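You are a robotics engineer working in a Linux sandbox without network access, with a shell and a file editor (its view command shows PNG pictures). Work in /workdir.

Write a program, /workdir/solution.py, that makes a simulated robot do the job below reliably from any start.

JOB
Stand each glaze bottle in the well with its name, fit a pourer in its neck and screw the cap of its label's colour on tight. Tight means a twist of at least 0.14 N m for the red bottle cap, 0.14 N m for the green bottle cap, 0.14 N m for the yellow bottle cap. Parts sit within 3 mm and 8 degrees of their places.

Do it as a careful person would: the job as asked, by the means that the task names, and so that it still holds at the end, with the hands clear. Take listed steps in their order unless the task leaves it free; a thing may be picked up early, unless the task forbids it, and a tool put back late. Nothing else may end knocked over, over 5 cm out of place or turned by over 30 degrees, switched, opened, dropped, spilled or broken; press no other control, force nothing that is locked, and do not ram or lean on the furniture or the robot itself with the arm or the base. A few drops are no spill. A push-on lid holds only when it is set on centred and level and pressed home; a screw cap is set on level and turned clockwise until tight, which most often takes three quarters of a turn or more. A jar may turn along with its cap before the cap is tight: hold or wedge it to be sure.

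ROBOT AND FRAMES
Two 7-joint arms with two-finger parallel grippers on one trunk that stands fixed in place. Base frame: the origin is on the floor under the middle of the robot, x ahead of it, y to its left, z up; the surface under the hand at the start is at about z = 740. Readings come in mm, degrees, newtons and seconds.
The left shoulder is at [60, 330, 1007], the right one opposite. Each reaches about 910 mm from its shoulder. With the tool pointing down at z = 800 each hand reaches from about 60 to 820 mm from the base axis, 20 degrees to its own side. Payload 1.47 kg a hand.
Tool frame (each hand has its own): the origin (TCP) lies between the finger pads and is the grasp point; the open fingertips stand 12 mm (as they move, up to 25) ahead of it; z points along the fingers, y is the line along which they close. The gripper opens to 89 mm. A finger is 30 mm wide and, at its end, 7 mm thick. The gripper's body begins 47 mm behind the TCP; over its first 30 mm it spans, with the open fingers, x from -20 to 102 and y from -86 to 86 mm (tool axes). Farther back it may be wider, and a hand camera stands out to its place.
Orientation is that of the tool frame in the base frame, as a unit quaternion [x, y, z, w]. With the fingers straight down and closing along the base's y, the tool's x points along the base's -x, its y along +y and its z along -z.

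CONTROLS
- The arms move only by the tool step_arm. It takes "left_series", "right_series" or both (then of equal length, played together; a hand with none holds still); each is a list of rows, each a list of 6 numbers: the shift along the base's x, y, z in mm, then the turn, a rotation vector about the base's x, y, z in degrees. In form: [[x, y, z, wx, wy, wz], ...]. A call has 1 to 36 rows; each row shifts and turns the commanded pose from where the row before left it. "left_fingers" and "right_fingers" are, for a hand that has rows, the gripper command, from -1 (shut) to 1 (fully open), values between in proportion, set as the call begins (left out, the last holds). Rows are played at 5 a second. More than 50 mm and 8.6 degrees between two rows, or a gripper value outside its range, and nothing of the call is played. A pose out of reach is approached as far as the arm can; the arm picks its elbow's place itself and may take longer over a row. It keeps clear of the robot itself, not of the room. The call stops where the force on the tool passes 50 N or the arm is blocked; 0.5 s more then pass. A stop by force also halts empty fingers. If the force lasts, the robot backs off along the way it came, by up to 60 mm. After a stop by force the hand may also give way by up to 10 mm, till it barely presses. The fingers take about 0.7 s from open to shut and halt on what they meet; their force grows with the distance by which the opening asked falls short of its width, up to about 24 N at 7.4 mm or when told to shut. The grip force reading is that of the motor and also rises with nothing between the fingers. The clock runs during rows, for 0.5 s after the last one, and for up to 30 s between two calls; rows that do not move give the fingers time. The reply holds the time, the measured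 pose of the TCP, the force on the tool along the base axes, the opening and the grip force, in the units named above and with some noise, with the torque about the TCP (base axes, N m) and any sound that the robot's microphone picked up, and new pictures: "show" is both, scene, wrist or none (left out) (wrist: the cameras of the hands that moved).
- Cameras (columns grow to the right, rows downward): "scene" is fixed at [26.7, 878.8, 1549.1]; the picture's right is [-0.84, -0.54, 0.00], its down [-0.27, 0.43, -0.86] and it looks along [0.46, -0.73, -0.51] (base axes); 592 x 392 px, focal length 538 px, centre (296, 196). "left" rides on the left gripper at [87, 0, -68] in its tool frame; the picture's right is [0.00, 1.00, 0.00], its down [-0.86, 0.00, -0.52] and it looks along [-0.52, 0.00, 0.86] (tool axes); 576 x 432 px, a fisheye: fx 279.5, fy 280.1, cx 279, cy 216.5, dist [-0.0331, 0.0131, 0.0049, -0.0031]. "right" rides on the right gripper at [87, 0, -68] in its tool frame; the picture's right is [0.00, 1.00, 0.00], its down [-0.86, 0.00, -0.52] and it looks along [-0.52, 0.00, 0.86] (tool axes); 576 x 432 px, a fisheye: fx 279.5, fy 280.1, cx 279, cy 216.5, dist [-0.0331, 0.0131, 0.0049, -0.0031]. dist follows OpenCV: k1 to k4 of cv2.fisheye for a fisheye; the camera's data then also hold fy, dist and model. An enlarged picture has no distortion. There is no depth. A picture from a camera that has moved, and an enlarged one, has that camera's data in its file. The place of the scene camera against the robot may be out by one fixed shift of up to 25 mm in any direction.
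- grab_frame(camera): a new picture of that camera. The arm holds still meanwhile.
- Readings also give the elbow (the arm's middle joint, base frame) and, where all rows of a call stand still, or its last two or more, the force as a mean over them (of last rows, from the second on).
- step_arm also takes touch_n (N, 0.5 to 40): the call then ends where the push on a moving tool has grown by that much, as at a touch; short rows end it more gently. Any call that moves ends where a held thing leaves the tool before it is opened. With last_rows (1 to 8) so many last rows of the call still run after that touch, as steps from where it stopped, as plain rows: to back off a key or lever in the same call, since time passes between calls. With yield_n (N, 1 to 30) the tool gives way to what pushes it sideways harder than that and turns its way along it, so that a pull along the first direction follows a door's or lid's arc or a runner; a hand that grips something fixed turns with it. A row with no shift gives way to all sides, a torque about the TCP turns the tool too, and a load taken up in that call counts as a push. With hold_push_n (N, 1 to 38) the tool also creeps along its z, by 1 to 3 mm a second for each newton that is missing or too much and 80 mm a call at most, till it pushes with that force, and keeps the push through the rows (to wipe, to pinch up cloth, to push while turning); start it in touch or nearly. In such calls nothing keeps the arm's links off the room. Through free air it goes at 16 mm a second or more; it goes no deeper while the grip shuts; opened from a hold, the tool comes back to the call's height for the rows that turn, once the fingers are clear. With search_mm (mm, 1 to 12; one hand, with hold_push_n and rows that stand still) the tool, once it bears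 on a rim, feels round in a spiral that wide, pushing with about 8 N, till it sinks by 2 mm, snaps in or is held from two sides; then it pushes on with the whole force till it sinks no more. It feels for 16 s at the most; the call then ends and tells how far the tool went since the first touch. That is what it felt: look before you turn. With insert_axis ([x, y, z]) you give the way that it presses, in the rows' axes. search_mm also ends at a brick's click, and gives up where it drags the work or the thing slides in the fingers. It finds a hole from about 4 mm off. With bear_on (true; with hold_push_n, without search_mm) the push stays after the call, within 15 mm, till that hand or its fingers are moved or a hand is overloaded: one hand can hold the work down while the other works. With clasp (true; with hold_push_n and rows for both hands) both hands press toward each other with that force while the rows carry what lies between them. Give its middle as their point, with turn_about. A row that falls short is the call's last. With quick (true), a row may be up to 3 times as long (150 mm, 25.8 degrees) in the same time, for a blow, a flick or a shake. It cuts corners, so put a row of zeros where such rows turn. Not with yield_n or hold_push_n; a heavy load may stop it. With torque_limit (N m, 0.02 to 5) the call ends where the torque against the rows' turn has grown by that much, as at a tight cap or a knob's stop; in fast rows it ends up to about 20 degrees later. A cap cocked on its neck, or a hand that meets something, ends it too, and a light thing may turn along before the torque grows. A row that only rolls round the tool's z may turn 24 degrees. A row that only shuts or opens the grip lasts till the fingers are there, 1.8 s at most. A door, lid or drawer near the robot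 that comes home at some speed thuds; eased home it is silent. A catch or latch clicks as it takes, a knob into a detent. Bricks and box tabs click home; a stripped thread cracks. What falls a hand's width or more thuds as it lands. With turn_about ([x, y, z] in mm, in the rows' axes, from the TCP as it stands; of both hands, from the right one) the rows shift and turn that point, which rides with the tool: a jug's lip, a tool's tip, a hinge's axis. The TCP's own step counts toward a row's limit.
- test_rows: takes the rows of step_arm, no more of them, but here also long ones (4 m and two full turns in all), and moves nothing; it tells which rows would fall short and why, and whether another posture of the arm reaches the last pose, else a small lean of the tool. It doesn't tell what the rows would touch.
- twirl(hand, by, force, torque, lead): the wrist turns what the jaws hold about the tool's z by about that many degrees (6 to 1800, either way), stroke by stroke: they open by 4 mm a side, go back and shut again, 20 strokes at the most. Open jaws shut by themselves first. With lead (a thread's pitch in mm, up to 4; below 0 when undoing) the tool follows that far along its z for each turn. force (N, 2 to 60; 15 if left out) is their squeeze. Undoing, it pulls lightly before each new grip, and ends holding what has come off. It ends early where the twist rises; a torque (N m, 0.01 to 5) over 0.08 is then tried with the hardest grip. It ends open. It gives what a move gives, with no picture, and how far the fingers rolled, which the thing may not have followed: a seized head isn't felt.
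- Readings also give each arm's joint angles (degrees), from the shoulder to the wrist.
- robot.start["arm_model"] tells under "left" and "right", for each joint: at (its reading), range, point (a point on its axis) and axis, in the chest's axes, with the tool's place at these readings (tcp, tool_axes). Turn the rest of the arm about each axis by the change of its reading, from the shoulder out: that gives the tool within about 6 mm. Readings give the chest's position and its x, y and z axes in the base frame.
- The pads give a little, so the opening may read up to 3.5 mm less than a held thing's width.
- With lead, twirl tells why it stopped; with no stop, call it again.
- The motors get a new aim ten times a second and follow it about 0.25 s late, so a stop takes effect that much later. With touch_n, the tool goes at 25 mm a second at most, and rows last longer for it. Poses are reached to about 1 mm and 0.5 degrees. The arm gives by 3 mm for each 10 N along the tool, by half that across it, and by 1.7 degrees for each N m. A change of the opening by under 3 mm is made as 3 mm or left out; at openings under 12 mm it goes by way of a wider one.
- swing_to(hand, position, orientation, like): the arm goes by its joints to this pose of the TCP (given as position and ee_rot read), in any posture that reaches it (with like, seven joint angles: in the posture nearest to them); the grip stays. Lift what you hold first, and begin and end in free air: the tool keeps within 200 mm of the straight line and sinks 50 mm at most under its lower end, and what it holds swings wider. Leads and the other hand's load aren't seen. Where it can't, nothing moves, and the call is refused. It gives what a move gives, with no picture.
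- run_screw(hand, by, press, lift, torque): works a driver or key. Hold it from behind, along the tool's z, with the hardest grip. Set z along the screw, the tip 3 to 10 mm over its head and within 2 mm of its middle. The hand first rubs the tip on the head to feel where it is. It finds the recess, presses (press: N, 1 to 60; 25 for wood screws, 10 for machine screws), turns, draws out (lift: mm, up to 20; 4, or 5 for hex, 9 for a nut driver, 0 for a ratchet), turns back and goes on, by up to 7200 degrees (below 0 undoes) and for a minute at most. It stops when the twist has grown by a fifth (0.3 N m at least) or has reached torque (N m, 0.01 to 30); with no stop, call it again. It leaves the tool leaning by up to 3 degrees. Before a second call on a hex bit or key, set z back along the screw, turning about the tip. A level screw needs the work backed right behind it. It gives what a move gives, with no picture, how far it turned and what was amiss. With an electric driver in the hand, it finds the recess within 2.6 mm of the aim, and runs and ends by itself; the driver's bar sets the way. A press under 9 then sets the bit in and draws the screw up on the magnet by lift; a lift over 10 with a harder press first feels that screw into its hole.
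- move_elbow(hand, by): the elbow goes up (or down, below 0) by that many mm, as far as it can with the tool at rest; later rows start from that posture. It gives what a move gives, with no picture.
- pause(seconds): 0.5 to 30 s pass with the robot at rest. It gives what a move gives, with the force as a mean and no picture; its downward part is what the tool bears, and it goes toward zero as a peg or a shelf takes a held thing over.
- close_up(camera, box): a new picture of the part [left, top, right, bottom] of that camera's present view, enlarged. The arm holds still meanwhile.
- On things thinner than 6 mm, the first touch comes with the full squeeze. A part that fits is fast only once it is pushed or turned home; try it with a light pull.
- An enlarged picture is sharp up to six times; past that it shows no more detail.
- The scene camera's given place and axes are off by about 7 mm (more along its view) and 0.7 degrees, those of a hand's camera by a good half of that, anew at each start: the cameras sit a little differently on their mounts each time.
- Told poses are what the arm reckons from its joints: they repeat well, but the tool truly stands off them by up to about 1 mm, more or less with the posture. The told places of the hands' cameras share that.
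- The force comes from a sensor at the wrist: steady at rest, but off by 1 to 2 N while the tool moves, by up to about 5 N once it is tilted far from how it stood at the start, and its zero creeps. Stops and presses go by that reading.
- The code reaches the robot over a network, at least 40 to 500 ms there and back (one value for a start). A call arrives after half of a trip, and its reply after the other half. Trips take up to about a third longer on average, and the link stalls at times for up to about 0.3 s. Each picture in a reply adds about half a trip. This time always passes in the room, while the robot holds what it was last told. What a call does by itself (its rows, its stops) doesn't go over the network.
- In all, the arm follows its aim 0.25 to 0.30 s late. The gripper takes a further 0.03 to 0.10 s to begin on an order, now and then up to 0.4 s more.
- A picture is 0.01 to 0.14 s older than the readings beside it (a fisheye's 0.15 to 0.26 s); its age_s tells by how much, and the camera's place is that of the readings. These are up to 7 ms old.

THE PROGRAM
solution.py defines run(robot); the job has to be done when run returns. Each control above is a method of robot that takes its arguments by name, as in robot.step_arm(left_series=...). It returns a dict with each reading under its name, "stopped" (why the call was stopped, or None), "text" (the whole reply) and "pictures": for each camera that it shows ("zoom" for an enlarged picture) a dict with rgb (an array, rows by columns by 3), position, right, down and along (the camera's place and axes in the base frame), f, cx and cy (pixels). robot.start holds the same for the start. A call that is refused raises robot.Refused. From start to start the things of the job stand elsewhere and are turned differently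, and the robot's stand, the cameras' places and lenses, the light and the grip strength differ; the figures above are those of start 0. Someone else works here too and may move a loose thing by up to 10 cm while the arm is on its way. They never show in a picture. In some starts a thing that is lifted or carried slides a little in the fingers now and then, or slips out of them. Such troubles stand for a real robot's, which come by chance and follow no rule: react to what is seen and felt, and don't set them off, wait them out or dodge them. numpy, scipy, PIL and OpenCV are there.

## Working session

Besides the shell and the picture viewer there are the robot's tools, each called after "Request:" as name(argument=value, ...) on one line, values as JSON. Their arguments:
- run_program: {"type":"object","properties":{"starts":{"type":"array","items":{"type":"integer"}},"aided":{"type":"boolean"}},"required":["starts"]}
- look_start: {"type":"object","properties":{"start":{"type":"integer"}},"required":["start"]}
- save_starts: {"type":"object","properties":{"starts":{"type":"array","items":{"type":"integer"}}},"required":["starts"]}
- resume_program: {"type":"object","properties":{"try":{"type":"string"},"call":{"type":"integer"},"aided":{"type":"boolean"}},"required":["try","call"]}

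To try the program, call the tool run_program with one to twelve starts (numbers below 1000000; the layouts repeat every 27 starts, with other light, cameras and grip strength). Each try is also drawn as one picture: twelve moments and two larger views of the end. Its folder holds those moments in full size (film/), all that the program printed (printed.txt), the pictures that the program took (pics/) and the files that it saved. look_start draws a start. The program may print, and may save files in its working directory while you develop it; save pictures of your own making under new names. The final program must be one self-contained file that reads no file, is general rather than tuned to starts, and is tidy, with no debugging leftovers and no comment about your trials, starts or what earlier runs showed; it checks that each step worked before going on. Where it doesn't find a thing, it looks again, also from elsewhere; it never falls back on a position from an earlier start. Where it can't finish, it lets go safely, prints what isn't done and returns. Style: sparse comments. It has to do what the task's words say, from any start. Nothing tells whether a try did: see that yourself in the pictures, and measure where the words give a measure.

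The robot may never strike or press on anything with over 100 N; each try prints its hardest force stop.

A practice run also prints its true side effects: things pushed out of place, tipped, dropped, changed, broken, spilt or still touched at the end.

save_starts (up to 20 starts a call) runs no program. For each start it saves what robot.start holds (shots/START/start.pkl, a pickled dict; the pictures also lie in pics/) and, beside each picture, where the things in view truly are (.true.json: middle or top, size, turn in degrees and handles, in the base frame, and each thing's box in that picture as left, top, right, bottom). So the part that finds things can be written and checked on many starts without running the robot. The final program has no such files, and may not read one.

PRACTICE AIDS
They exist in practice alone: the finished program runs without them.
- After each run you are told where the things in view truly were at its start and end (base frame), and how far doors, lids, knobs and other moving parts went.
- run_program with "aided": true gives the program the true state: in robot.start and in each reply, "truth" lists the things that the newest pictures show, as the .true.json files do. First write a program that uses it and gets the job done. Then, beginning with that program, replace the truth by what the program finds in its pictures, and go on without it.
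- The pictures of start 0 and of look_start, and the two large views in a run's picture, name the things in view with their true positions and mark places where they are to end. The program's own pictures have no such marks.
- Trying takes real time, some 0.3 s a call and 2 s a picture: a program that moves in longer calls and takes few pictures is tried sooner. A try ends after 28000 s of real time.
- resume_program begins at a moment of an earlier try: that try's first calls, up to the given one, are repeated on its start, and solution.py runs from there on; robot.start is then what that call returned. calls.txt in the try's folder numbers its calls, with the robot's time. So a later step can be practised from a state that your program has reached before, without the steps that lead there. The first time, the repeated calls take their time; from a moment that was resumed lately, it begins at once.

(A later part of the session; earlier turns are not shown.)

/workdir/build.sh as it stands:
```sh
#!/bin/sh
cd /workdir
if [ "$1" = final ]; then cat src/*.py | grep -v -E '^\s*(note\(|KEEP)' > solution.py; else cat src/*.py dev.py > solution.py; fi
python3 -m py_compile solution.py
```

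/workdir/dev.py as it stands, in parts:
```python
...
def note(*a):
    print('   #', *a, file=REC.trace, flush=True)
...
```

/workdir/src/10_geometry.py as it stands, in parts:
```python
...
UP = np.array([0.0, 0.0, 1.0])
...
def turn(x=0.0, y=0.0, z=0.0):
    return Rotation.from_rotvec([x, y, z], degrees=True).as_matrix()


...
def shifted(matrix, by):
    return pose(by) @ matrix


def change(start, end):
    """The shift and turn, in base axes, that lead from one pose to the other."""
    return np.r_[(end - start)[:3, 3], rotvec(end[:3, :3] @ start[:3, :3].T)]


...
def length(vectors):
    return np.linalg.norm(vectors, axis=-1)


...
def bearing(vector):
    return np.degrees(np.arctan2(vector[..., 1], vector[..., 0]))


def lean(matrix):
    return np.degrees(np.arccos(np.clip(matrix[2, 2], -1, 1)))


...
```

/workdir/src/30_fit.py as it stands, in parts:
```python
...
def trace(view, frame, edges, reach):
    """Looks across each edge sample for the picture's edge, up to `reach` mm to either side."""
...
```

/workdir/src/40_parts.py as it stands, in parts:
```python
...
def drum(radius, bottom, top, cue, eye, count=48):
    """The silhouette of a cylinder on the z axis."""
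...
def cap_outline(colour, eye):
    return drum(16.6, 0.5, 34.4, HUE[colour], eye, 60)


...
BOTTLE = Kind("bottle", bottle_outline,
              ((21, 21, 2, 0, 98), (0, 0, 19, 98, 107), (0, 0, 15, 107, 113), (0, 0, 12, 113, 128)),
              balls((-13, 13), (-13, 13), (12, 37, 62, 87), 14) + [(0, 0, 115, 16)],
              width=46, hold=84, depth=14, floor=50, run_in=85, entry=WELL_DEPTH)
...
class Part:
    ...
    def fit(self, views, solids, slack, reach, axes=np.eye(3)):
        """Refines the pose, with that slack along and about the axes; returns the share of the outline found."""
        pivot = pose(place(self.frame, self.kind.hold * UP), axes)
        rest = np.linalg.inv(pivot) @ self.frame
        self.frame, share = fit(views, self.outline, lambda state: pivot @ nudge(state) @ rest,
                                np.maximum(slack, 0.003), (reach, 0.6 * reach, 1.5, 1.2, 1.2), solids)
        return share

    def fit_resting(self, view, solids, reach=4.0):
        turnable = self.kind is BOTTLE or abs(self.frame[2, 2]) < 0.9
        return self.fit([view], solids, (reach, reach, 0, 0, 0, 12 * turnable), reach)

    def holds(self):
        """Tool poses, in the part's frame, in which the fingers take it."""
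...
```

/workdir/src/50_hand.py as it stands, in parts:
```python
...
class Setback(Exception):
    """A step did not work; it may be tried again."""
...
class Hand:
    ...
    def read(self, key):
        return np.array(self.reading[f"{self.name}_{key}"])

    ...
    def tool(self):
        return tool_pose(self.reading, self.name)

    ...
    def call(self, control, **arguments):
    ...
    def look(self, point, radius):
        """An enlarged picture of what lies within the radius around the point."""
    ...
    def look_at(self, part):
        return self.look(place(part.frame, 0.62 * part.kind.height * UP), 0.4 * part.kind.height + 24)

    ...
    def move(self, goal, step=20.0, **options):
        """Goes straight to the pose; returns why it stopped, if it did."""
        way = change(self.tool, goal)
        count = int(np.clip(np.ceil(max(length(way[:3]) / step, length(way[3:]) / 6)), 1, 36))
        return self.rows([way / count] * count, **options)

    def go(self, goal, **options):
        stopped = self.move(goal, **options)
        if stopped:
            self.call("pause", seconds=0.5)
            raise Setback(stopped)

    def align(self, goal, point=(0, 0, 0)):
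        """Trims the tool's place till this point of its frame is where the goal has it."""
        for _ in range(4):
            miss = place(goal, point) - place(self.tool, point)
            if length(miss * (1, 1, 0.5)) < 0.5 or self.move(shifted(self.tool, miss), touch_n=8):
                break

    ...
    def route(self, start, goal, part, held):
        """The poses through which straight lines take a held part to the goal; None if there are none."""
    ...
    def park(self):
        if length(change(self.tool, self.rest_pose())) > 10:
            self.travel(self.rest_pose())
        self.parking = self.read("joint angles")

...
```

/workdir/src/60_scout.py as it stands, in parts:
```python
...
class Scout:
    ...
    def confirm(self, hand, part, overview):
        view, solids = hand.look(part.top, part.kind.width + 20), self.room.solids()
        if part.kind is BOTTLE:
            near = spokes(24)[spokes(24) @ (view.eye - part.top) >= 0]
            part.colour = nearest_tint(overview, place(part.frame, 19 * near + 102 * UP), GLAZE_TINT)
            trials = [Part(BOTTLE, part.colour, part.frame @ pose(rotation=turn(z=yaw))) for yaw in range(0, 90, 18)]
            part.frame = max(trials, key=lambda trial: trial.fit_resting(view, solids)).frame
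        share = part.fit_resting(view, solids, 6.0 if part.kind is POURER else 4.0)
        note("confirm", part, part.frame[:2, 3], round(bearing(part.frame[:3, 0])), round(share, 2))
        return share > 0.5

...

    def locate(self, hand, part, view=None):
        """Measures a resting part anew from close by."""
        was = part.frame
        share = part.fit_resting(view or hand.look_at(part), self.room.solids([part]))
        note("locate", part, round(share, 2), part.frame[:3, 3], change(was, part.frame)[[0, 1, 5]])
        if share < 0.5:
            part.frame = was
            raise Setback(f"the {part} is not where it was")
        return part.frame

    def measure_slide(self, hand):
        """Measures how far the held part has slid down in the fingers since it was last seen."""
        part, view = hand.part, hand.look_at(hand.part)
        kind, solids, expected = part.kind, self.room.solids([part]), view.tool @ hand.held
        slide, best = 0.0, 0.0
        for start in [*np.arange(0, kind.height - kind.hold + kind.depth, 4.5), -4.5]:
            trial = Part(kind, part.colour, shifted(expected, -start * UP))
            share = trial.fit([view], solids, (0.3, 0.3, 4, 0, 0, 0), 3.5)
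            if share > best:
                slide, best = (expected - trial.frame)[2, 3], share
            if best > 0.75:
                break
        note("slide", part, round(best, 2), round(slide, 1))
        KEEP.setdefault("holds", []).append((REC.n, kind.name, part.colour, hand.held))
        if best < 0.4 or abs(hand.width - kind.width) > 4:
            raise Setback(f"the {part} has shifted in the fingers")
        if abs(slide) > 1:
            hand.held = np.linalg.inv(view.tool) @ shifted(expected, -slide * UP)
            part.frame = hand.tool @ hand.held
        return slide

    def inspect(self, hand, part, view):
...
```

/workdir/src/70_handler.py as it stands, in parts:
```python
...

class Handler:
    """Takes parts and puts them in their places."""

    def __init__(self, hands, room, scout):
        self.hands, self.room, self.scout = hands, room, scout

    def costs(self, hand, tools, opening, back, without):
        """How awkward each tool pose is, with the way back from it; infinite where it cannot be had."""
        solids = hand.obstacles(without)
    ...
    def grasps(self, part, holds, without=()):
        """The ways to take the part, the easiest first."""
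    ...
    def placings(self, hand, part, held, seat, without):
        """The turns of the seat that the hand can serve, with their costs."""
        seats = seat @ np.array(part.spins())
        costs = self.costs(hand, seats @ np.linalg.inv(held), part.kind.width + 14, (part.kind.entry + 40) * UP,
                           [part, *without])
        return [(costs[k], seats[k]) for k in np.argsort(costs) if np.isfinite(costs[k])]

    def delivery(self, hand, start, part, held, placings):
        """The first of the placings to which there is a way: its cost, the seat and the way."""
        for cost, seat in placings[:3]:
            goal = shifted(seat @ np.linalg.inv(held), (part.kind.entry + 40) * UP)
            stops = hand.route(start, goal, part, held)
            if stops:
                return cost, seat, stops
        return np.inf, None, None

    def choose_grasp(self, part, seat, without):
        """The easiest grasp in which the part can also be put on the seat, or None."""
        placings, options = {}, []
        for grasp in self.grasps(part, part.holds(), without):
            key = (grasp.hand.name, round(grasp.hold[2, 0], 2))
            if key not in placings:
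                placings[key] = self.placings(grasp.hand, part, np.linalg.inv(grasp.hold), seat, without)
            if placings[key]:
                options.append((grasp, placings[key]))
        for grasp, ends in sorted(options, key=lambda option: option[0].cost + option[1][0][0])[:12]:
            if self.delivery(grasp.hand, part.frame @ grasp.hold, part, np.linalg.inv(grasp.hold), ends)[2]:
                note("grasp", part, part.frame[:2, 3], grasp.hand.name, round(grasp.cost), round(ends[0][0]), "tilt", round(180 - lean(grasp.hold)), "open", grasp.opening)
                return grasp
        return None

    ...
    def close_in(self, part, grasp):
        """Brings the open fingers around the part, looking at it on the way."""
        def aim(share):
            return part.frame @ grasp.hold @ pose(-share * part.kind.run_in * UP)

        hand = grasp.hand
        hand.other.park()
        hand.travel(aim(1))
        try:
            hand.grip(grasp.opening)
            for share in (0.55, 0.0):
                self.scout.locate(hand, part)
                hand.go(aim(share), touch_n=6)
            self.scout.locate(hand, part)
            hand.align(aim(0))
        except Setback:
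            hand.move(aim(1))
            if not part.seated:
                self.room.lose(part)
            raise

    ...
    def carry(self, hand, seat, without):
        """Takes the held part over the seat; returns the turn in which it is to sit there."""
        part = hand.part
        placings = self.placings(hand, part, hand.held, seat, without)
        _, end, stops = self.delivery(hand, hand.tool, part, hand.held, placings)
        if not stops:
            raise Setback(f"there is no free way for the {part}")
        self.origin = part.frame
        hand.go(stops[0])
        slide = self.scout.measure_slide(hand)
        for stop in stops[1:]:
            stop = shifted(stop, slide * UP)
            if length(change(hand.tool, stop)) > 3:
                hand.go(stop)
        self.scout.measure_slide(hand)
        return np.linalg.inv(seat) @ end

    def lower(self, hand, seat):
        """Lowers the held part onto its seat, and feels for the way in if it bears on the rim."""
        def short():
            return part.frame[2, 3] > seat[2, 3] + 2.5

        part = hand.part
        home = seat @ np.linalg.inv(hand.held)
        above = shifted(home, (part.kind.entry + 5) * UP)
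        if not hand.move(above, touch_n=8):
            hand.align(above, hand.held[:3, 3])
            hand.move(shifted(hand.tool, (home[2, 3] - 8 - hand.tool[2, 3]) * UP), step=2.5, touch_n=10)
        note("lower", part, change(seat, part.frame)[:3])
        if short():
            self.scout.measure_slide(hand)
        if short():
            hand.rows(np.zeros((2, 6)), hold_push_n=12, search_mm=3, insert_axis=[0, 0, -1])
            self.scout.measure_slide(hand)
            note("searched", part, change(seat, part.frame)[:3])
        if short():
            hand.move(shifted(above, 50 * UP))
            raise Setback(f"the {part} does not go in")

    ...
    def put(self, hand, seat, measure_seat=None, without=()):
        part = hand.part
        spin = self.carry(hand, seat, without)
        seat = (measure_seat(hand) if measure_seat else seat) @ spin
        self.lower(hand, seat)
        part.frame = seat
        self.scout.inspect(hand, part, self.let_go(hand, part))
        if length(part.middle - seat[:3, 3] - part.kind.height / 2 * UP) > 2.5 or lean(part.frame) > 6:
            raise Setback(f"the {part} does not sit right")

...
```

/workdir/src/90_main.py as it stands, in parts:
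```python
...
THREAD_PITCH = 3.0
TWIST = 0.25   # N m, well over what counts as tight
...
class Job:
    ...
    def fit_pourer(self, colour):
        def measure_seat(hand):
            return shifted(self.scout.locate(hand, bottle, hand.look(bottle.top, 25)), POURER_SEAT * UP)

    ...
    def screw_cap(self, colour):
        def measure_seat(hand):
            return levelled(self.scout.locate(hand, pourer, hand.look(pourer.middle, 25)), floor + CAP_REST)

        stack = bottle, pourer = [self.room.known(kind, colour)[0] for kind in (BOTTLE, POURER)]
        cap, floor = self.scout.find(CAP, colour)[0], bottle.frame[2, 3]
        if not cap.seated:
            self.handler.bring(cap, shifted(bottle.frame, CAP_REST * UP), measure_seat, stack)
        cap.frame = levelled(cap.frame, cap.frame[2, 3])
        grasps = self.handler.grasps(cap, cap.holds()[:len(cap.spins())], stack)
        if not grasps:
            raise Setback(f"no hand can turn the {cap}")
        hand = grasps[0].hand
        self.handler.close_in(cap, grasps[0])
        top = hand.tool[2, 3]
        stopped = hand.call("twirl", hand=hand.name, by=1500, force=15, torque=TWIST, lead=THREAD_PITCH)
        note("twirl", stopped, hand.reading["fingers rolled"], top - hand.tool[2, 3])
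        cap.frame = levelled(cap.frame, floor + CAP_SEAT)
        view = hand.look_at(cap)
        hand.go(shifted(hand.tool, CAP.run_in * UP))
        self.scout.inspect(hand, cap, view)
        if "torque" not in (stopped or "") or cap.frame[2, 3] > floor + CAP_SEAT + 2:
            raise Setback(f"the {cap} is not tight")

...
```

View /workdir/tmp/a.png

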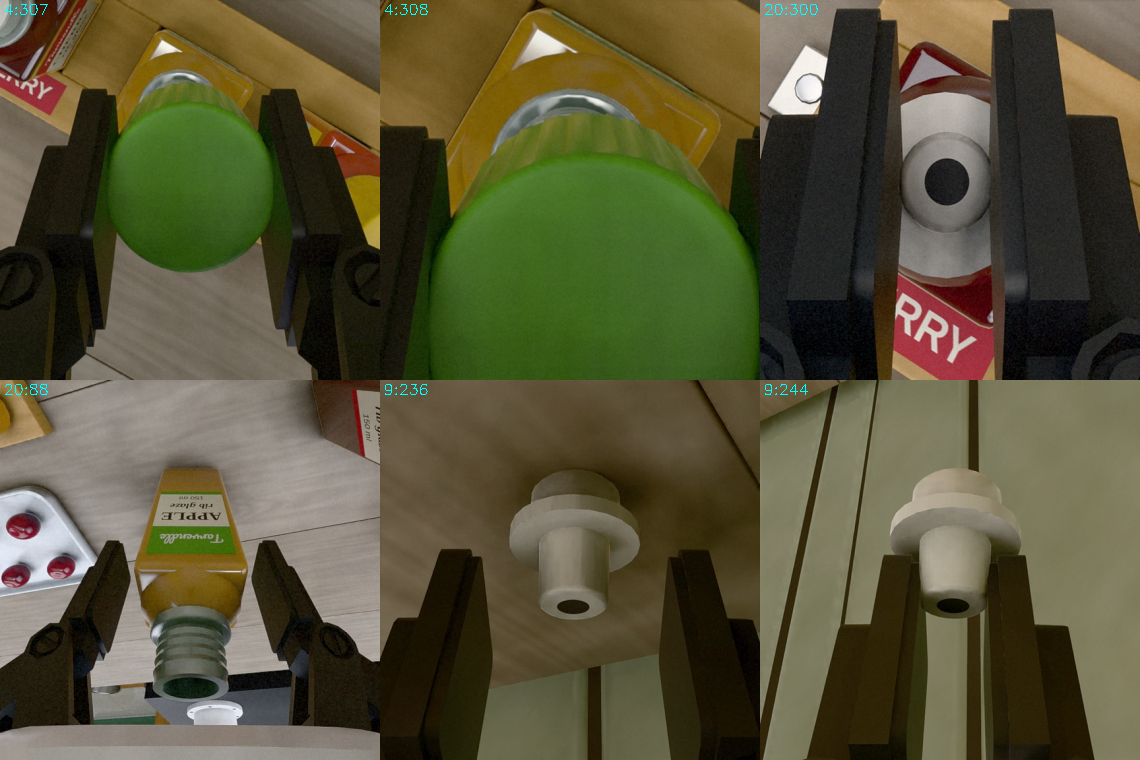

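```bash
cd /workdir && grep -h -B3 "not where it was" runs/019_start{11,22}/trace.txt | grep locate | cut -c1-120; python3 - <<'EOF'
def sub(p,*pairs):
    s=open(p).read()
    for a,b in zip(pairs[::2],pairs[1::2]):
        assert a in s,(p,a); s=s.replace(a,b)
    open(p,'w').write(s)
open('/workdir/sub.py','w').write('''def sub(p,*pairs):
    p='/workdir/src/'+p; s=open(p).read()
    for a,b in zip(pairs[::2],pairs[1::2]):
        assert a in s,(p,a); s=s.replace(a,b)
    open(p,'w').write(s)
''')
from sub import sub
sub('40_parts.py','drum(16.6, 0.5, 34.4','drum(16.7, 0.5, 34.4',
'''    def fit_resting(self, view, solids, reach=4.0):
        turnable = self.kind is BOTTLE or abs(self.frame[2, 2]) < 0.9
        return self.fit([view], solids, (reach, reach, 0, 0, 0, 12 * turnable), reach)
''','''    def fit_resting(self, views, solids, reach=4.0):
        turnable = self.kind is BOTTLE or abs(self.frame[2, 2]) < 0.9
        return self.fit(views, solids, (reach, reach, len(views) > 1, 0, 0, 12 * turnable), reach)
''')
sub('60_scout.py','trial.fit_resting(view, solids)','trial.fit_resting([view], solids)','part.fit_resting(view, solids, 6.0','part.fit_resting([view], solids, 6.0',
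'''    def locate(self, hand, part, view=None):
        """Measures a resting part anew from close by."""
        was = part.frame
        share = part.fit_resting(view or hand.look_at(part), self.room.solids([part]))
        note("locate", part, round(share, 2), part.frame[:3, 3], change(was, part.frame)[[0, 1, 5]])
        if share < 0.5:
            part.frame = was
            raise Setback(f"the {part} is not where it was")
        return part.frame
''','''    def locate(self, part, views):
        """Measures a resting part anew; the last view has to show that it is still there."""
        was, solids = part.frame, self.room.solids([part])
        share = part.fit_resting(views[-1:], solids)
        if share < 0.38:
            note("locate", part, round(share, 2), part.frame[:3, 3], change(was, part.frame)[[0, 1, 5]])
            part.frame = was
            raise Setback(f"the {part} is not where it was")
        part.fit_resting(views, solids, 2.5)
        note("locate", part, round(share, 2), part.frame[:3, 3], change(was, part.frame)[[0, 1, 5]])
        return part.frame
''',
'''        slide, best = 0.0, 0.0
        for start in [*np.arange(0, kind.height - kind.hold + kind.depth, 4.5), -4.5]:
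            trial = Part(kind, part.colour, shifted(expected, -start * UP))
            share = trial.fit([view], solids, (0.3, 0.3, 4, 0, 0, 0), 3.5)
            if share > best:
                slide, best = (expected - trial.frame)[2, 3], share
            if best > 0.75:
                break
        note("slide", part, round(best, 2), round(slide, 1))
''','''        frame, best = expected, 0.0
        for start in [*np.arange(0, kind.height - kind.hold + kind.depth, 4.5), -4.5]:
            trial = Part(kind, part.colour, shifted(expected, -start * UP))
            share = trial.fit([view], solids, (0.1, 1, 4, 0, 0, 0), 3.5, turn(z=bearing(view.tool[:3, 0])))
            if share > best:
                frame, best = trial.frame, share
            if best > 0.75:
                break
        note("slide", part, round(best, 2), change(expected, frame)[:3] @ turn(z=bearing(view.tool[:3, 0])))
''',
'''        if abs(slide) > 1:
            hand.held = np.linalg.inv(view.tool) @ shifted(expected, -slide * UP)
            part.frame = hand.tool @ hand.held
        return slide
''','''        hand.held = np.linalg.inv(view.tool) @ frame
        part.frame = hand.tool @ hand.held
        return expected[2, 3] - frame[2, 3]
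''')
sub('70_handler.py','for grasp in self.grasps(part, part.holds(), without):','for grasp in self.grasps(part, part.holds()):',
'''class Handler:''','''def run_up(kind, tools):
    """The way from a seat to where the held part waits; a small part waits aside, not to hide the neck."""
    return (kind.entry + 40) * UP - 50 * (kind is not BOTTLE) * np.cross(UP, tools[..., :3, 1])


class Handler:''',
'''        costs = self.costs(hand, seats @ np.linalg.inv(held), part.kind.width + 14, (part.kind.entry + 40) * UP,
                           [part, *without])
''','''        tools = seats @ np.linalg.inv(held)
        costs = self.costs(hand, tools, part.kind.width + 14, run_up(part.kind, tools), [part, *without])
''',
'''            goal = shifted(seat @ np.linalg.inv(held), (part.kind.entry + 40) * UP)
            stops = hand.route(start, goal, part, held)
''','''            home = seat @ np.linalg.inv(held)
            stops = hand.route(start, shifted(home, run_up(part.kind, home)), part, held)
''',
'''        hand = grasp.hand
        hand.other.park()''','''        hand, views = grasp.hand, []
        hand.other.park()''',
'''            for share in (0.55, 0.0):
                self.scout.locate(hand, part)
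                hand.go(aim(share), touch_n=6)
            self.scout.locate(hand, part)
            hand.align(aim(0))
''','''            for share in (1.0, 0.55, 0.0):
                if views:
                    hand.go(aim(share), touch_n=6)
                views.append(hand.look_at(part))
                self.scout.locate(part, views)
            hand.align(aim(0))
''','''        self.origin = part.frame
''','',
'''        if not hand.move(above, touch_n=8):
''','''        hand.go(shifted(above, 22 * UP))
        if not hand.move(above, touch_n=8):
''')
sub('90_main.py','self.scout.locate(hand, bottle, hand.look(bottle.top, 25))','self.scout.locate(bottle, [hand.look(bottle.top, 25)])',
'self.scout.locate(hand, pourer, hand.look(pourer.middle, 25))','self.scout.locate(pourer, [hand.look(pourer.middle, 25)])',
'''        stopped = hand.call("twirl", hand=hand.name, by=1500, force=15, torque=TWIST, lead=THREAD_PITCH)
        note("twirl", stopped, hand.reading["fingers rolled"], top - hand.tool[2, 3])
''','''        for _ in range(3):
            stopped = hand.call("twirl", hand=hand.name, by=1200, force=15, torque=TWIST, lead=THREAD_PITCH)
            note("twirl", stopped, hand.reading["fingers rolled"], top - hand.tool[2, 3])
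            if stopped:
                break
''','CAP_SEAT + 2:','CAP_SEAT + 3.5:')
sub('70_handler.py','''        if length(part.middle - seat[:3, 3] - part.kind.height / 2 * UP) > 2.5 or lean(part.frame) > 6:''',
'''        if length(part.middle - seat[:3, 3] - part.kind.height / 2 * UP) > 3 or lean(part.frame) > 6:''')
EOF
./build.sh; grep -h "# inspect" runs/019*/trace.txt | python3 -c "
import sys,re,numpy as np,collections
np.set_printoptions(precision=2,suppress=True,linewidth=200)
R=collections.defaultdict(list)
for l in sys.stdin:
    w=l.split(); R[w[3]].append(np.array(re.findall(r'-?\d+\.?\d*',l),float)[:7])
for k,a in R.items(): print(k,len(a)); print(np.percentile(a,(0,10,50,90,100),axis=0).T.round(2).tolist())
"; grep -h "# slide" runs/019*/trace.txt | awk '$5<0.6 || $6>1.5 || $6<-1.5 {printf "%s %s %s %s; ",$3,$4,$5,$6}'
```

```text
   # locate white pourer 0.0 [ 729.39 -583.75  740.  ] [0. 0. 0.]
   # locate yellow cap 0.07 [ 638.21 -467.88  740.  ] [-2.09 -0.51  0.  ]
bottle 30
[[0.73, 0.78, 0.82, 0.87, 0.95], [-1.69, -0.72, 0.08, 0.67, 0.9], [-0.84, -0.4, -0.11, 0.81, 1.29], [-0.38, -0.3, -0.1, 0.13, 0.28], [-0.35, -0.27, -0.11, 0.26, 0.38], [-0.38, -0.24, -0.03, 0.15, 0.42], [-0.82, -0.41, -0.11, 0.3, 1.15]]
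pourer 32
[[0.71, 0.82, 0.87, 0.92, 0.92], [-0.54, -0.25, 0.34, 0.98, 2.64], [-0.56, -0.3, 0.23, 0.86, 1.8], [-1.09, -0.66, 0.32, 0.67, 1.26], [-0.3, -0.14, 0.04, 0.18, 0.27], [-0.72, -0.5, -0.27, 0.02, 0.4], [0.0, 0.0, -0.0, 0.0, 0.0]]
cap 93
[[0.87, 0.96, 0.99, 1.0, 1.0], [-2.09, -0.82, -0.06, 0.64, 1.28], [-1.91, -0.7, 0.13, 0.83, 1.67], [-0.13, 0.36, 1.06, 2.0, 2.52], [-0.93, -0.44, 0.11, 0.38, 0.96], [-1.01, -0.61, -0.15, 0.4, 1.21], [0.0, 0.0, 0.0, -0.0, 0.0]]
yellow bottle 0.8 10.5; yellow bottle 0.89 2.2; red bottle 0.59 0.0; yellow cap 0.5 -0.3; white pourer 0.81 2.0; green bottle 0.73 3.0; white pourer 0.88 3.3; red bottle 0.54 1.8; yellow bottle 0.76 5.2; white pourer 0.55 -0.2; white pourer 0.58 -0.2; yellow cap 0.92 -1.6; green cap 0.93 -1.9; red cap 0.59 -0.1; 
```

```bash
cd /workdir && sed -i 's/seat\[2, 3\] + 2.5/seat[2, 3] + 4.5/' src/70_handler.py && ./build.sh && cat > brief.py <<'EOF'
import sys,glob,re
for d in sorted(glob.glob(f'/workdir/runs/{sys.argv[1]}*')):
    out=[]
    for l in open(d+'/trace.txt'):
        w=l.split()
        if w[0]!='#':
            c=w[0]
            if 'sound' in l and 'click' not in l: out.append(c+' '+l[l.index('sound'):][:50].strip())
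            continue
        v=[float(x) for x in re.findall(r'-?\d+\.?\d*',l)]
        if w[1] in('searched','RELAY') or w[1]=='slide' and (v[0]<.55 or abs(v[3])>2 or abs(v[2])>1) or w[1]=='locate' and (v[0]<.45 or max(map(abs,v[4:6]))>3.5) or w[1]=='inspect' and v[0]<.7 or w[1]=='calib' and (v[0]<4 or v[1]<.85) or w[1]=='grasp' and v[2]+v[3]>60:
            out.append(c+' '+' '.join(w[1:])[:90])
    print(d.split('/')[-1],' | '.join(out))
EOF
```

```text
(no output)
```

Request:
run_program(starts=[13,14,15,16,17,18,19,21,23,24,25,26], aided=true)

```text
start 13: the program ran to its end; ended at 909 s after 409 calls; force stops 0; side effects: none; picture: runs/020_start13/film.png
truly, at the start (base frame, mm): cherry glaze bottle middle [412.0, 72.0, 804.0], turned -92.0 degrees; white pourer middle [777.0, -506.0, 752.0], turned 145.0 degrees; apple glaze bottle middle [618.0, 30.0, 804.0], turned 50.0 degrees; white pourer middle [616.0, -454.0, 752.0], turned 162.0 degrees; chilli glaze bottle middle [611.0, 177.0, 804.0], turned -36.0 degrees; white pourer middle [503.0, -388.0, 752.0], turned 180.0 degrees; red bottle cap middle [655.0, -361.0, 757.0], turned 52.0 degrees; green bottle cap middle [391.0, -202.0, 757.0], turned -7.0 degrees; yellow bottle cap middle [662.0, -174.0, 757.0], turned -157.0 degrees; ripe cherry middle [533.0, 288.0, 754.0], turned -115.0 degrees; ripe cherry middle [587.0, 290.0, 754.0], turned 44.0 degrees; ripe cherry middle [533.0, 341.0, 754.0], turned 178.0 degrees; shallow cherry dish middle [560.0, 340.0, 746.0], turned -90.0 degrees; ripe cherry middle [587.0, 339.0, 754.0], turned -23.0 degrees; brass thumb nut middle [673.0, 252.0, 759.0], turned -90.0 degrees; ripe cherry middle [534.0, 393.0, 754.0],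 turned 111.0 degrees
truly, at the end (base frame, mm): cherry glaze bottle middle [525.0, -84.0, 816.0], turned -179.0 degrees; white pourer middle [525.0, -85.0, 883.0], turned 70.0 degrees; apple glaze bottle middle [525.0, -165.0, 816.0], turned 1.0 degrees; white pourer middle [525.0, -165.0, 883.0], turned 148.0 degrees; chilli glaze bottle middle [525.0, -245.0, 816.0], turned -88.0 degrees; white pourer middle [525.0, -245.0, 883.0], turned -168.0 degrees; red bottle cap middle [525.0, -84.0, 883.0], turned 8.0 degrees; green bottle cap middle [525.0, -165.0, 883.0], turned -50.0 degrees; yellow bottle cap middle [525.0, -245.0, 883.0], turned -140.0 degrees; ripe cherry middle [533.0, 288.0, 754.0], turned -115.0 degrees; ripe cherry middle [533.0, 341.0, 754.0], turned 178.0 degrees; ripe cherry middle [534.0, 393.0, 754.0], turned 111.0 degrees; shallow cherry dish middle [560.0, 340.0, 746.0], turned -90.0 degrees; ripe cherry middle [587.0, 290.0, 754.0], turned 44.0 degrees; ripe cherry middle [587.0, 339.0, 754.0], turned -23.0 degrees; ripe cherry middle [586.0, 390.0, 754.0], turned -90.0 degrees
apple: the white pourer is not where it was

start 14: the program ran to its end; ended at 796 s after 396 calls; force stops 0; side effects: none; picture: runs/020_start14/film.png
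truly, at the start (base frame, mm): cherry glaze bottle middle [663.0, 109.0, 804.0], turned 56.0 degrees; white pourer middle [717.0, 31.0, 752.0], turned 132.0 degrees; apple glaze bottle middle [640.0, -117.0, 804.0], turned -49.0 degrees; white pourer middle [441.0, -163.0, 752.0], turned -135.0 degrees; chilli glaze bottle middle [478.0, 181.0, 804.0], turned -138.0 degrees; white pourer middle [568.0, -419.0, 752.0], turned 99.0 degrees; red bottle cap middle [407.0, -366.0, 757.0], turned -66.0 degrees; green bottle cap middle [348.0, -160.0, 757.0], turned 23.0 degrees; yellow bottle cap middle [651.0, -196.0, 757.0], turned -29.0 degrees; ripe cherry middle [533.0, 338.0, 754.0], turned -115.0 degrees; ripe cherry middle [587.0, 340.0, 754.0], turned 44.0 degrees; ripe cherry middle [533.0, 391.0, 754.0], turned 178.0 degrees; brass thumb nut middle [673.0, 302.0, 759.0], turned -90.0 degrees; shallow cherry dish middle [560.0, 390.0, 746.0], turned -90.0 degrees; ripe cherry middle [587.0, 389.0, 754.0], turned -23.0 degrees; brass thumb nut middle [673.0, 354.0, 759.0], turned -90.0 degrees
truly, at the end (base frame, mm): cherry glaze bottle middle [525.0, -34.0, 816.0], turned 1.0 degrees; white pourer middle [525.0, -115.0, 883.0], turned 119.0 degrees; apple glaze bottle middle [525.0, -115.0, 816.0], turned 1.0 degrees; white pourer middle [525.0, -194.0, 883.0], turned 76.0 degrees; chilli glaze bottle middle [525.0, -194.0, 816.0], turned 180.0 degrees; white pourer middle [525.0, -34.0, 883.0], turned 73.0 degrees; red bottle cap middle [525.0, -34.0, 883.0], turned -65.0 degrees; green bottle cap middle [525.0, -115.0, 883.0], turned -81.0 degrees; yellow bottle cap middle [525.0, -194.0, 883.0], turned -179.0 degrees; ripe cherry middle [533.0,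 338.0, 754.0], turned -115.0 degrees; ripe cherry middle [533.0, 391.0, 754.0], turned 178.0 degrees; ripe cherry middle [534.0, 443.0, 754.0], turned 111.0 degrees; ripe cherry middle [587.0, 340.0, 754.0], turned 44.0 degrees; shallow cherry dish middle [560.0, 390.0, 746.0], turned -90.0 degrees; ripe cherry middle [587.0, 389.0, 754.0], turned -23.0 degrees; ripe cherry middle [585.0, 440.0, 754.0], turned -90.0 degrees

start 15: the program ran to its end; ended at 788 s after 415 calls; force stops 0; side effects: none; picture: runs/020_start15/film.png
truly, at the start (base frame, mm): cherry glaze bottle middle [757.0, -78.0, 804.0], turned -31.0 degrees; white pourer middle [662.0, 51.0, 752.0], turned 96.0 degrees; apple glaze bottle middle [498.0, 33.0, 804.0], turned 12.0 degrees; white pourer middle [518.0, -254.0, 752.0], turned -155.0 degrees; chilli glaze bottle middle [549.0, 114.0, 804.0], turned 39.0 degrees; white pourer middle [538.0, -115.0, 752.0], turned -60.0 degrees; red bottle cap middle [691.0, -314.0, 757.0], turned -110.0 degrees; green bottle cap middle [796.0, -303.0, 757.0], turned 116.0 degrees; yellow bottle cap middle [538.0, -309.0, 757.0], turned 75.0 degrees; ripe cherry middle [633.0, 338.0, 754.0], turned -115.0 degrees
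truly, at the end (base frame, mm): cherry glaze bottle middle [625.0, -35.0, 816.0], turned 1.0 degrees; white pourer middle [625.0, -115.0, 883.0], turned 60.0 degrees; apple glaze bottle middle [625.0, -115.0, 816.0], turned 91.0 degrees; white pourer middle [625.0, -36.0, 883.0], turned -111.0 degrees; chilli glaze bottle middle [625.0, -195.0, 816.0], turned 1.0 degrees; white pourer middle [625.0, -195.0, 883.0], turned 172.0 degrees; red bottle cap middle [625.0, -35.0, 883.0], turned -122.0 degrees; green bottle cap middle [625.0, -115.0, 883.0], turned 12.0 degrees; yellow bottle cap middle [625.0, -195.0, 883.0], turned -44.0 degrees; ripe cherry middle [633.0, 338.0, 754.0], turned -115.0 degrees; ripe cherry middle [633.0, 391.0, 754.0], turned 178.0 degrees; ripe cherry middle [634.0, 443.0, 754.0], turned 111.0 degrees

start 16: the program ran to its end; ended at 788 s after 418 calls; force stops 0; side effects: none; picture: runs/020_start16/film.png
truly, at the start (base frame, mm): cherry glaze bottle middle [744.0, 220.0, 804.0], turned 147.0 degrees; white pourer middle [678.0, -316.0, 752.0], turned -31.0 degrees; apple glaze bottle middle [647.0, 185.0, 804.0], turned 65.0 degrees; white pourer middle [678.0, -85.0, 752.0], turned -128.0 degrees; chilli glaze bottle middle [567.0, 220.0, 804.0], turned 67.0 degrees; white pourer middle [773.0, -208.0, 752.0], turned -21.0 degrees; red bottle cap middle [749.0, 31.0, 757.0], turned -138.0 degrees; green bottle cap middle [637.0, -415.0, 757.0], turned 101.0 degrees; yellow bottle cap middle [700.0, -230.0, 757.0], turned -133.0 degrees; ripe cherry middle [583.0, 388.0, 754.0], turned -115.0 degrees; ripe cherry middle [637.0, 390.0, 754.0], turned 44.0 degrees; ripe cherry middle [583.0, 441.0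, 754.0], turned 178.0 degrees; shallow cherry dish middle [610.0, 440.0, 746.0], turned -90.0 degrees; ripe cherry middle [637.0, 439.0, 754.0], turned -23.0 degrees; brass thumb nut middle [723.0, 352.0, 759.0], turned -90.0 degrees
truly, at the end (base frame, mm): cherry glaze bottle middle [575.0, 16.0, 816.0], turned 91.0 degrees; white pourer middle [576.0, 15.0, 883.0], turned -31.0 degrees; apple glaze bottle middle [575.0, -65.0, 816.0], turned 1.0 degrees; white pourer middle [574.0, -145.0, 883.0], turned -129.0 degrees; chilli glaze bottle middle [575.0, -145.0, 816.0], turned 89.0 degrees; white pourer middle [575.0, -65.0, 883.0], turned -7.0 degrees; red bottle cap middle [575.0, 16.0, 883.0], turned -137.0 degrees; green bottle cap middle [575.0, -65.0, 883.0], turned 133.0 degrees; yellow bottle cap middle [575.0, -145.0, 883.0], turned 136.0 degrees; ripe cherry middle [583.0, 388.0, 754.0], turned -115.0 degrees; ripe cherry middle [583.0, 441.0, 754.0], turned 178.0 degrees; ripe cherry middle [637.0, 390.0, 754.0], turned 44.0 degrees; ripe cherry middle [584.0, 493.0, 754.0], turned 111.0 degrees; shallow cherry dish middle [610.0, 440.0, 746.0], turned -90.0 degrees; ripe cherry middle [637.0, 439.0, 754.0], turned -23.0 degrees
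apple: the green cap does not sit right

start 17: the program ran to its end; ended at 243 s after 165 calls; force stops 0; side effects: none; picture: runs/020_start17/film.png
truly, at the start (base frame, mm): cherry glaze bottle middle [669.0, 187.0, 804.0], turned -11.0 degrees; white pourer middle [594.0, -68.0, 752.0], turned -7.0 degrees; apple glaze bottle middle [667.0, -11.0, 804.0], turned -58.0 degrees; white pourer middle [625.0, -279.0, 752.0], turned 96.0 degrees; chilli glaze bottle middle [392.0, 167.0, 804.0], turned 75.0 degrees; white pourer middle [639.0, -431.0, 752.0], turned -101.0 degrees; red bottle cap middle [634.0, -191.0, 757.0], turned -13.0 degrees; green bottle cap middle [519.0, -340.0, 757.0], turned -164.0 degrees; yellow bottle cap middle [694.0, -211.0, 757.0], turned -116.0 degrees; bottling leaflet middle [849.0, -87.0, 873.0], turned -90.0 degrees; ripe cherry middle [533.0, 388.0, 754.0], turned -115.0 degrees
truly, at the end (base frame, mm): cherry glaze bottle middle [526.0, 15.0, 816.0], turned -90.0 degrees; white pourer middle [594.0, -68.0, 752.0], turned -7.0 degrees; apple glaze bottle middle [526.0, -65.0, 816.0], turned 0.0 degrees; white pourer middle [625.0, -279.0, 752.0], turned 96.0 degrees; chilli glaze bottle middle [526.0, -145.0, 816.0], turned 0.0 degrees; white pourer middle [639.0, -431.0, 752.0], turned -101.0 degrees; red bottle cap middle [634.0, -191.0, 757.0], turned -13.0 degrees; green bottle cap middle [519.0, -340.0, 757.0], turned -164.0 degrees; yellow bottle cap middle [694.0, -211.0, 757.0], turned -116.0 degrees; ripe cherry middle [533.0, 388.0, 754.0], turned -115.0 degrees; ripe cherry middle [533.0, 441.0, 754.0], turned 178.0 degrees; ripe cherry middle [587.0, 390.0, 754.0], turned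 44.0 degrees; ripe cherry middle [534.0, 493.0, 754.0], turned 111.0 degrees; shallow cherry dish middle [560.0, 440.0, 746.0], turned -90.0 degrees; ripe cherry middle [587.0, 439.0, 754.0], turned -23.0 degrees; ripe cherry middle [585.0, 490.0, 754.0], turned -90.0 degrees
chilli: no hand can take the white pourer to its place
apple: no hand can take the white pourer to its place
cherry: no hand can take the white pourer to its place
chilli: no hand can take the white pourer to its place
apple: no hand can take the white pourer to its place
cherry: no hand can take the white pourer to its place
chilli: no hand can take the white pourer to its place
apple: no hand can take the white pourer to its place
cherry: no hand can take the white pourer to its place
chilli: no hand can take the white pourer to its place
apple: no hand can take the white pourer to its place
cherry: no hand can take the white pourer to its place
chilli: no hand can take the white pourer to its place
apple: no hand can take the white pourer to its place
cherry: no hand can take the white pourer to its place
Not done for the cherry bottle: fit its pourer, screw its cap on.
Not done for the apple bottle: fit its pourer, screw its cap on.
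Not done for the chilli bottle: fit its pourer, screw its cap on.

start 18: the program ran to its end; ended at 760 s after 400 calls; force stops 0; side effects: none; picture: runs/020_start18/film.png
truly, at the start (base frame, mm): cherry glaze bottle middle [695.0, 224.0, 804.0], turned -28.0 degrees; white pourer middle [578.0, -385.0, 752.0], turned 94.0 degrees; apple glaze bottle middle [622.0, 67.0, 804.0], turned 174.0 degrees; white pourer middle [640.0, -6.0, 752.0], turned -145.0 degrees; chilli glaze bottle middle [569.0, 290.0, 804.0], turned -54.0 degrees; white pourer middle [686.0, -367.0, 752.0], turned 180.0 degrees; red bottle cap middle [595.0, -225.0, 757.0], turned 59.0 degrees; green bottle cap middle [680.0, -269.0, 757.0], turned 8.0 degrees; yellow bottle cap middle [386.0, -356.0, 757.0], turned -166.0 degrees; ripe cherry middle [533.0, 388.0, 754.0], turned -115.0 degrees; ripe cherry middle [587.0, 390.0, 754.0], turned 44.0 degrees; ripe cherry middle [533.0, 441.0, 754.0], turned 178.0 degrees; brass thumb nut middle [673.0, 352.0, 759.0], turned -90.0 degrees; shallow cherry dish middle [560.0, 440.0, 746.0], turned -90.0 degrees; ripe cherry middle [587.0, 439.0, 754.0], turned -23.0 degrees; brass thumb nut middle [673.0, 404.0, 759.0], turned -90.0 degrees
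truly, at the end (base frame, mm): cherry glaze bottle middle [525.0, 15.0, 816.0], turned -88.0 degrees; white pourer middle [525.0, -64.0, 883.0], turned 95.0 degrees; apple glaze bottle middle [525.0, -64.0, 816.0], turned 90.0 degrees; white pourer middle [525.0, -146.0, 883.0], turned -159.0 degrees; chilli glaze bottle middle [525.0, -145.0, 816.0], turned -179.0 degrees; white pourer middle [525.0, 15.0, 883.0], turned 167.0 degrees; red bottle cap middle [525.0, 15.0, 883.0], turned 92.0 degrees; green bottle cap middle [525.0, -64.0, 883.0], turned 128.0 degrees; yellow bottle cap middle [525.0, -145.0, 883.0], turned -134.0 degrees; ripe cherry middle [533.0, 388.0, 754.0], turned -115.0 degrees; ripe cherry middle [533.0, 441.0, 754.0], turned 178.0 degrees; ripe cherry middle [587.0, 390.0, 754.0], turned 44.0 degrees; ripe cherry middle [534.0, 493.0, 754.0], turned 111.0 degrees; shallow cherry dish middle [560.0, 440.0, 746.0], turned -90.0 degrees; ripe cherry middle [587.0, 439.0, 754.0], turned -23.0 degrees; ripe cherry middle [585.0, 490.0, 754.0], turned -90.0 degrees

start 19: the program ran to its end; ended at 778 s after 411 calls; force stops 0; side effects: none; picture: runs/020_start19/film.png
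truly, at the start (base frame, mm): cherry glaze bottle middle [799.0, -34.0, 804.0], turned -89.0 degrees; white pourer middle [526.0, -174.0, 752.0], turned -132.0 degrees; apple glaze bottle middle [601.0, 157.0, 804.0], turned 138.0 degrees; white pourer middle [494.0, -407.0, 752.0], turned -137.0 degrees; chilli glaze bottle middle [669.0, 45.0, 804.0], turned -91.0 degrees; white pourer middle [870.0, -498.0, 752.0], turned -86.0 degrees; red bottle cap middle [729.0, -117.0, 757.0], turned -36.0 degrees; green bottle cap middle [762.0, -234.0, 757.0], turned 98.0 degrees; yellow bottle cap middle [762.0, -472.0, 757.0], turned 94.0 degrees
truly, at the end (base frame, mm): cherry glaze bottle middle [625.0, -85.0, 816.0], turned -179.0 degrees; white pourer middle [625.0, -244.0, 883.0], turned 123.0 degrees; apple glaze bottle middle [625.0, -165.0, 816.0], turned -180.0 degrees; white pourer middle [625.0, -166.0, 883.0], turned -106.0 degrees; chilli glaze bottle middle [625.0, -244.0, 816.0], turned -88.0 degrees; white pourer middle [626.0, -85.0, 883.0], turned -10.0 degrees; red bottle cap middle [625.0, -85.0, 883.0], turned 118.0 degrees; green bottle cap middle [625.0, -165.0, 883.0], turned 38.0 degrees; yellow bottle cap middle [625.0, -244.0, 883.0], turned 66.0 degrees; ripe cherry middle [633.0, 288.0, 754.0], turned -115.0 degrees; ripe cherry middle [633.0, 341.0, 754.0], turned 178.0 degrees; ripe cherry middle [634.0, 393.0, 754.0], turned 111.0 degrees

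start 21: the program ran to its end; ended at 4 s after 1 calls; force stops 0; side effects: none; picture: runs/020_start21/film.png
truly, at the start (base frame, mm): cherry glaze bottle middle [785.0, 157.0, 804.0], turned 93.0 degrees; white pourer middle [525.0, -165.0, 752.0], turned -83.0 degrees; apple glaze bottle middle [563.0, 121.0, 804.0], turned 140.0 degrees; white pourer middle [780.0, -69.0, 752.0], turned -5.0 degrees; chilli glaze bottle middle [683.0, 40.0, 804.0], turned -60.0 degrees; white pourer middle [666.0, -331.0, 752.0], turned 86.0 degrees; red bottle cap middle [521.0, -368.0, 757.0], turned 124.0 degrees; green bottle cap middle [723.0, -97.0, 757.0], turned -61.0 degrees; yellow bottle cap middle [637.0, -435.0, 757.0], turned 15.0 degrees
truly, at the end (base frame, mm): cherry glaze bottle middle [785.0, 157.0, 804.0], turned 93.0 degrees; white pourer middle [525.0, -165.0, 752.0], turned -83.0 degrees; apple glaze bottle middle [563.0, 121.0, 804.0], turned 140.0 degrees; white pourer middle [780.0, -69.0, 752.0], turned -5.0 degrees; chilli glaze bottle middle [683.0, 40.0, 804.0], turned -60.0 degrees; white pourer middle [666.0, -331.0, 752.0], turned 86.0 degrees; red bottle cap middle [521.0, -368.0, 757.0], turned 124.0 degrees; green bottle cap middle [723.0, -97.0, 757.0], turned -61.0 degrees; yellow bottle cap middle [637.0, -435.0, 757.0], turned 15.0 degrees; ripe cherry middle [633.0, 338.0, 754.0], turned -115.0 degrees; ripe cherry middle [633.0, 390.0, 754.0], turned 178.0 degrees; ripe cherry middle [634.0, 443.0, 754.0], turned 111.0 degrees
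the right hand has no free way to [ 359. -304. 1080.]
Not done for the cherry bottle: stand it in its well, fit its pourer, screw its cap on.
Not done for the apple bottle: stand it in its well, fit its pourer, screw its cap on.
Not done for the chilli bottle: stand it in its well, fit its pourer, screw its cap on.

start 23: the program ran to its end; ended at 787 s after 394 calls; force stops 0; side effects: none; picture: runs/020_start23/film.png
truly, at the start (base frame, mm): cherry glaze bottle middle [706.0, -158.0, 804.0], turned -25.0 degrees; white pourer middle [629.0, -396.0, 752.0], turned -158.0 degrees; apple glaze bottle middle [778.0, -291.0, 804.0], turned -49.0 degrees; white pourer middle [684.0, -52.0, 752.0], turned -40.0 degrees; chilli glaze bottle middle [616.0, 25.0, 804.0], turned 43.0 degrees; white pourer middle [653.0, -271.0, 752.0], turned -9.0 degrees; red bottle cap middle [543.0, -452.0, 757.0], turned -61.0 degrees; green bottle cap middle [557.0, -529.0, 757.0], turned 78.0 degrees; yellow bottle cap middle [843.0, -575.0, 757.0], turned -126.0 degrees
truly, at the end (base frame, mm): cherry glaze bottle middle [575.0, -135.0, 816.0], turned 89.0 degrees; white pourer middle [576.0, -215.0, 883.0], turned -142.0 degrees; apple glaze bottle middle [575.0, -215.0, 816.0], turned 2.0 degrees; white pourer middle [575.0, -135.0, 883.0], turned -56.0 degrees; chilli glaze bottle middle [575.0, -295.0, 816.0], turned 2.0 degrees; white pourer middle [575.0, -295.0, 883.0], turned 10.0 degrees; red bottle cap middle [575.0, -135.0, 883.0], turned 134.0 degrees; green bottle cap middle [575.0, -215.0, 883.0], turned -25.0 degrees; yellow bottle cap middle [575.0, -295.0, 883.0], turned -63.0 degrees; ripe cherry middle [583.0, 291.0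, 754.0], turned 178.0 degrees; ripe cherry middle [584.0, 343.0, 754.0], turned 111.0 degrees; ripe cherry middle [583.0, 238.0, 754.0], turned -115.0 degrees; shallow cherry dish middle [610.0, 290.0, 746.0], turned -90.0 degrees; ripe cherry middle [637.0, 289.0, 754.0], turned -23.0 degrees; ripe cherry middle [636.0, 340.0, 754.0], turned -90.0 degrees; ripe cherry middle [637.0, 240.0, 754.0], turned 44.0 degrees

start 24: the program ran to its end; ended at 764 s after 401 calls; force stops 0; side effects: none; picture: runs/020_start24/film.png
truly, at the start (base frame, mm): cherry glaze bottle middle [530.0, 155.0, 804.0], turned -18.0 degrees; white pourer middle [726.0, -304.0, 752.0], turned -116.0 degrees; apple glaze bottle middle [672.0, 218.0, 804.0], turned -178.0 degrees; white pourer middle [765.0, 2.0, 752.0], turned -6.0 degrees; chilli glaze bottle middle [682.0, 152.0, 804.0], turned -10.0 degrees; white pourer middle [726.0, -170.0, 752.0], turned 120.0 degrees; red bottle cap middle [457.0, -229.0, 757.0], turned 90.0 degrees; green bottle cap middle [583.0, -254.0, 757.0], turned -75.0 degrees; yellow bottle cap middle [691.0, -85.0, 757.0], turned -79.0 degrees; ripe cherry middle [583.0, 388.0, 754.0], turned -115.0 degrees; ripe cherry middle [637.0, 389.0, 754.0], turned 44.0 degrees; ripe cherry middle [583.0, 440.0, 754.0], turned 178.0 degrees
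truly, at the end (base frame, mm): cherry glaze bottle middle [575.0, 15.0, 816.0], turned -89.0 degrees; white pourer middle [574.0, 15.0, 883.0], turned -80.0 degrees; apple glaze bottle middle [575.0, -64.0, 816.0], turned 91.0 degrees; white pourer middle [574.0, -64.0, 883.0], turned -6.0 degrees; chilli glaze bottle middle [575.0, -145.0, 816.0], turned 91.0 degrees; white pourer middle [574.0, -144.0, 883.0], turned 118.0 degrees; red bottle cap middle [575.0, 15.0, 883.0], turned 136.0 degrees; green bottle cap middle [575.0, -64.0, 883.0], turned 98.0 degrees; yellow bottle cap middle [575.0, -145.0, 883.0], turned -168.0 degrees; ripe cherry middle [583.0, 388.0, 754.0], turned -115.0 degrees; ripe cherry middle [583.0, 440.0, 754.0], turned 178.0 degrees; ripe cherry middle [637.0, 389.0, 754.0], turned 44.0 degrees; ripe cherry middle [584.0, 493.0, 754.0], turned 111.0 degrees; shallow cherry dish middle [610.0, 440.0, 746.0], turned -90.0 degrees; ripe cherry middle [637.0, 439.0, 754.0], turned -23.0 degrees

start 25: the program ran to its end; ended at 792 s after 407 calls; force stops 0; side effects: none; picture: runs/020_start25/film.png
truly, at the start (base frame, mm): cherry glaze bottle middle [468.0, 189.0, 804.0], turned -87.0 degrees; white pourer middle [631.0, -314.0, 752.0], turned -102.0 degrees; apple glaze bottle middle [660.0, 195.0, 804.0], turned -118.0 degrees; white pourer middle [676.0, -70.0, 752.0], turned 47.0 degrees; chilli glaze bottle middle [678.0, -137.0, 804.0], turned -157.0 degrees; white pourer middle [489.0, -248.0, 752.0], turned -117.0 degrees; red bottle cap middle [688.0, -331.0, 757.0], turned 134.0 degrees; green bottle cap middle [666.0, -237.0, 757.0], turned 48.0 degrees; yellow bottle cap middle [767.0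, -37.0, 757.0], turned 88.0 degrees; ripe cherry middle [583.0, 388.0, 754.0], turned -115.0 degrees; ripe cherry middle [637.0, 390.0, 754.0], turned 44.0 degrees; ripe cherry middle [583.0, 441.0, 754.0], turned 178.0 degrees; brass thumb nut middle [723.0, 352.0, 759.0], turned -90.0 degrees; shallow cherry dish middle [610.0, 440.0, 746.0], turned -90.0 degrees; ripe cherry middle [637.0, 439.0, 754.0], turned -23.0 degrees
truly, at the end (base frame, mm): cherry glaze bottle middle [575.0, 16.0, 816.0], turned -179.0 degrees; white pourer middle [576.0, 16.0, 883.0], turned -116.0 degrees; apple glaze bottle middle [576.0, -65.0, 816.0], turned -180.0 degrees; white pourer middle [575.0, -144.0, 883.0], turned 33.0 degrees; chilli glaze bottle middle [575.0, -144.0, 816.0], turned -179.0 degrees; white pourer middle [576.0, -66.0, 883.0], turned -100.0 degrees; red bottle cap middle [575.0, 16.0, 883.0], turned -164.0 degrees; green bottle cap middle [576.0, -65.0, 883.0], turned 96.0 degrees; yellow bottle cap middle [575.0, -144.0, 883.0], turned 59.0 degrees; ripe cherry middle [583.0, 388.0, 754.0], turned -115.0 degrees; ripe cherry middle [583.0, 441.0, 754.0], turned 178.0 degrees; ripe cherry middle [637.0, 390.0, 754.0], turned 44.0 degrees; ripe cherry middle [584.0, 493.0, 754.0], turned 111.0 degrees; shallow cherry dish middle [610.0, 440.0, 746.0], turned -90.0 degrees; ripe cherry middle [637.0, 439.0, 754.0], turned -23.0 degrees
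apple: the green cap is not where it was

start 26: the program ran to its end; ended at 890 s after 419 calls; force stops 0; side effects: none; picture: runs/020_start26/film.png
truly, at the start (base frame, mm): cherry glaze bottle middle [700.0, -44.0, 804.0], turned 32.0 degrees; white pourer middle [765.0, -194.0, 752.0], turned -19.0 degrees; apple glaze bottle middle [681.0, 92.0, 804.0], turned 40.0 degrees; white pourer middle [560.0, -260.0, 752.0], turned -121.0 degrees; chilli glaze bottle middle [773.0, 176.0, 804.0], turned 101.0 degrees; white pourer middle [570.0, -413.0, 752.0], turned -4.0 degrees; red bottle cap middle [768.0, -340.0, 757.0], turned 102.0 degrees; green bottle cap middle [855.0, -426.0, 757.0], turned 70.0 degrees; yellow bottle cap middle [721.0, -123.0, 757.0], turned 25.0 degrees; ripe cherry middle [583.0, 388.0, 754.0], turned -115.0 degrees; ripe cherry middle [637.0, 390.0, 754.0], turned 44.0 degrees; ripe cherry middle [583.0, 441.0, 754.0], turned 178.0 degrees
truly, at the end (base frame, mm): cherry glaze bottle middle [574.0, 15.0, 816.0], turned 90.0 degrees; white pourer middle [575.0, -65.0, 883.0], turned -5.0 degrees; apple glaze bottle middle [575.0, -65.0, 816.0], turned 0.0 degrees; white pourer middle [575.0, -144.0, 883.0], turned -121.0 degrees; chilli glaze bottle middle [575.0, -145.0, 816.0], turned 90.0 degrees; white pourer middle [575.0, 15.0, 883.0], turned -112.0 degrees; red bottle cap middle [574.0, 15.0, 883.0], turned -5.0 degrees; green bottle cap middle [575.0, -65.0, 883.0], turned 148.0 degrees; yellow bottle cap middle [575.0, -145.0, 883.0], turned 25.0 degrees; ripe cherry middle [583.0, 388.0, 754.0], turned -115.0 degrees; ripe cherry middle [583.0, 441.0, 754.0], turned 178.0 degrees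; ripe cherry middle [637.0, 390.0, 754.0], turned 44.0 degrees; ripe cherry middle [584.0, 493.0, 754.0], turned 111.0 degrees; shallow cherry dish middle [610.0, 440.0, 746.0], turned -90.0 degrees; ripe cherry middle [637.0, 439.0, 754.0], turned -23.0 degrees
cherry: the red bottle left the fingers
```

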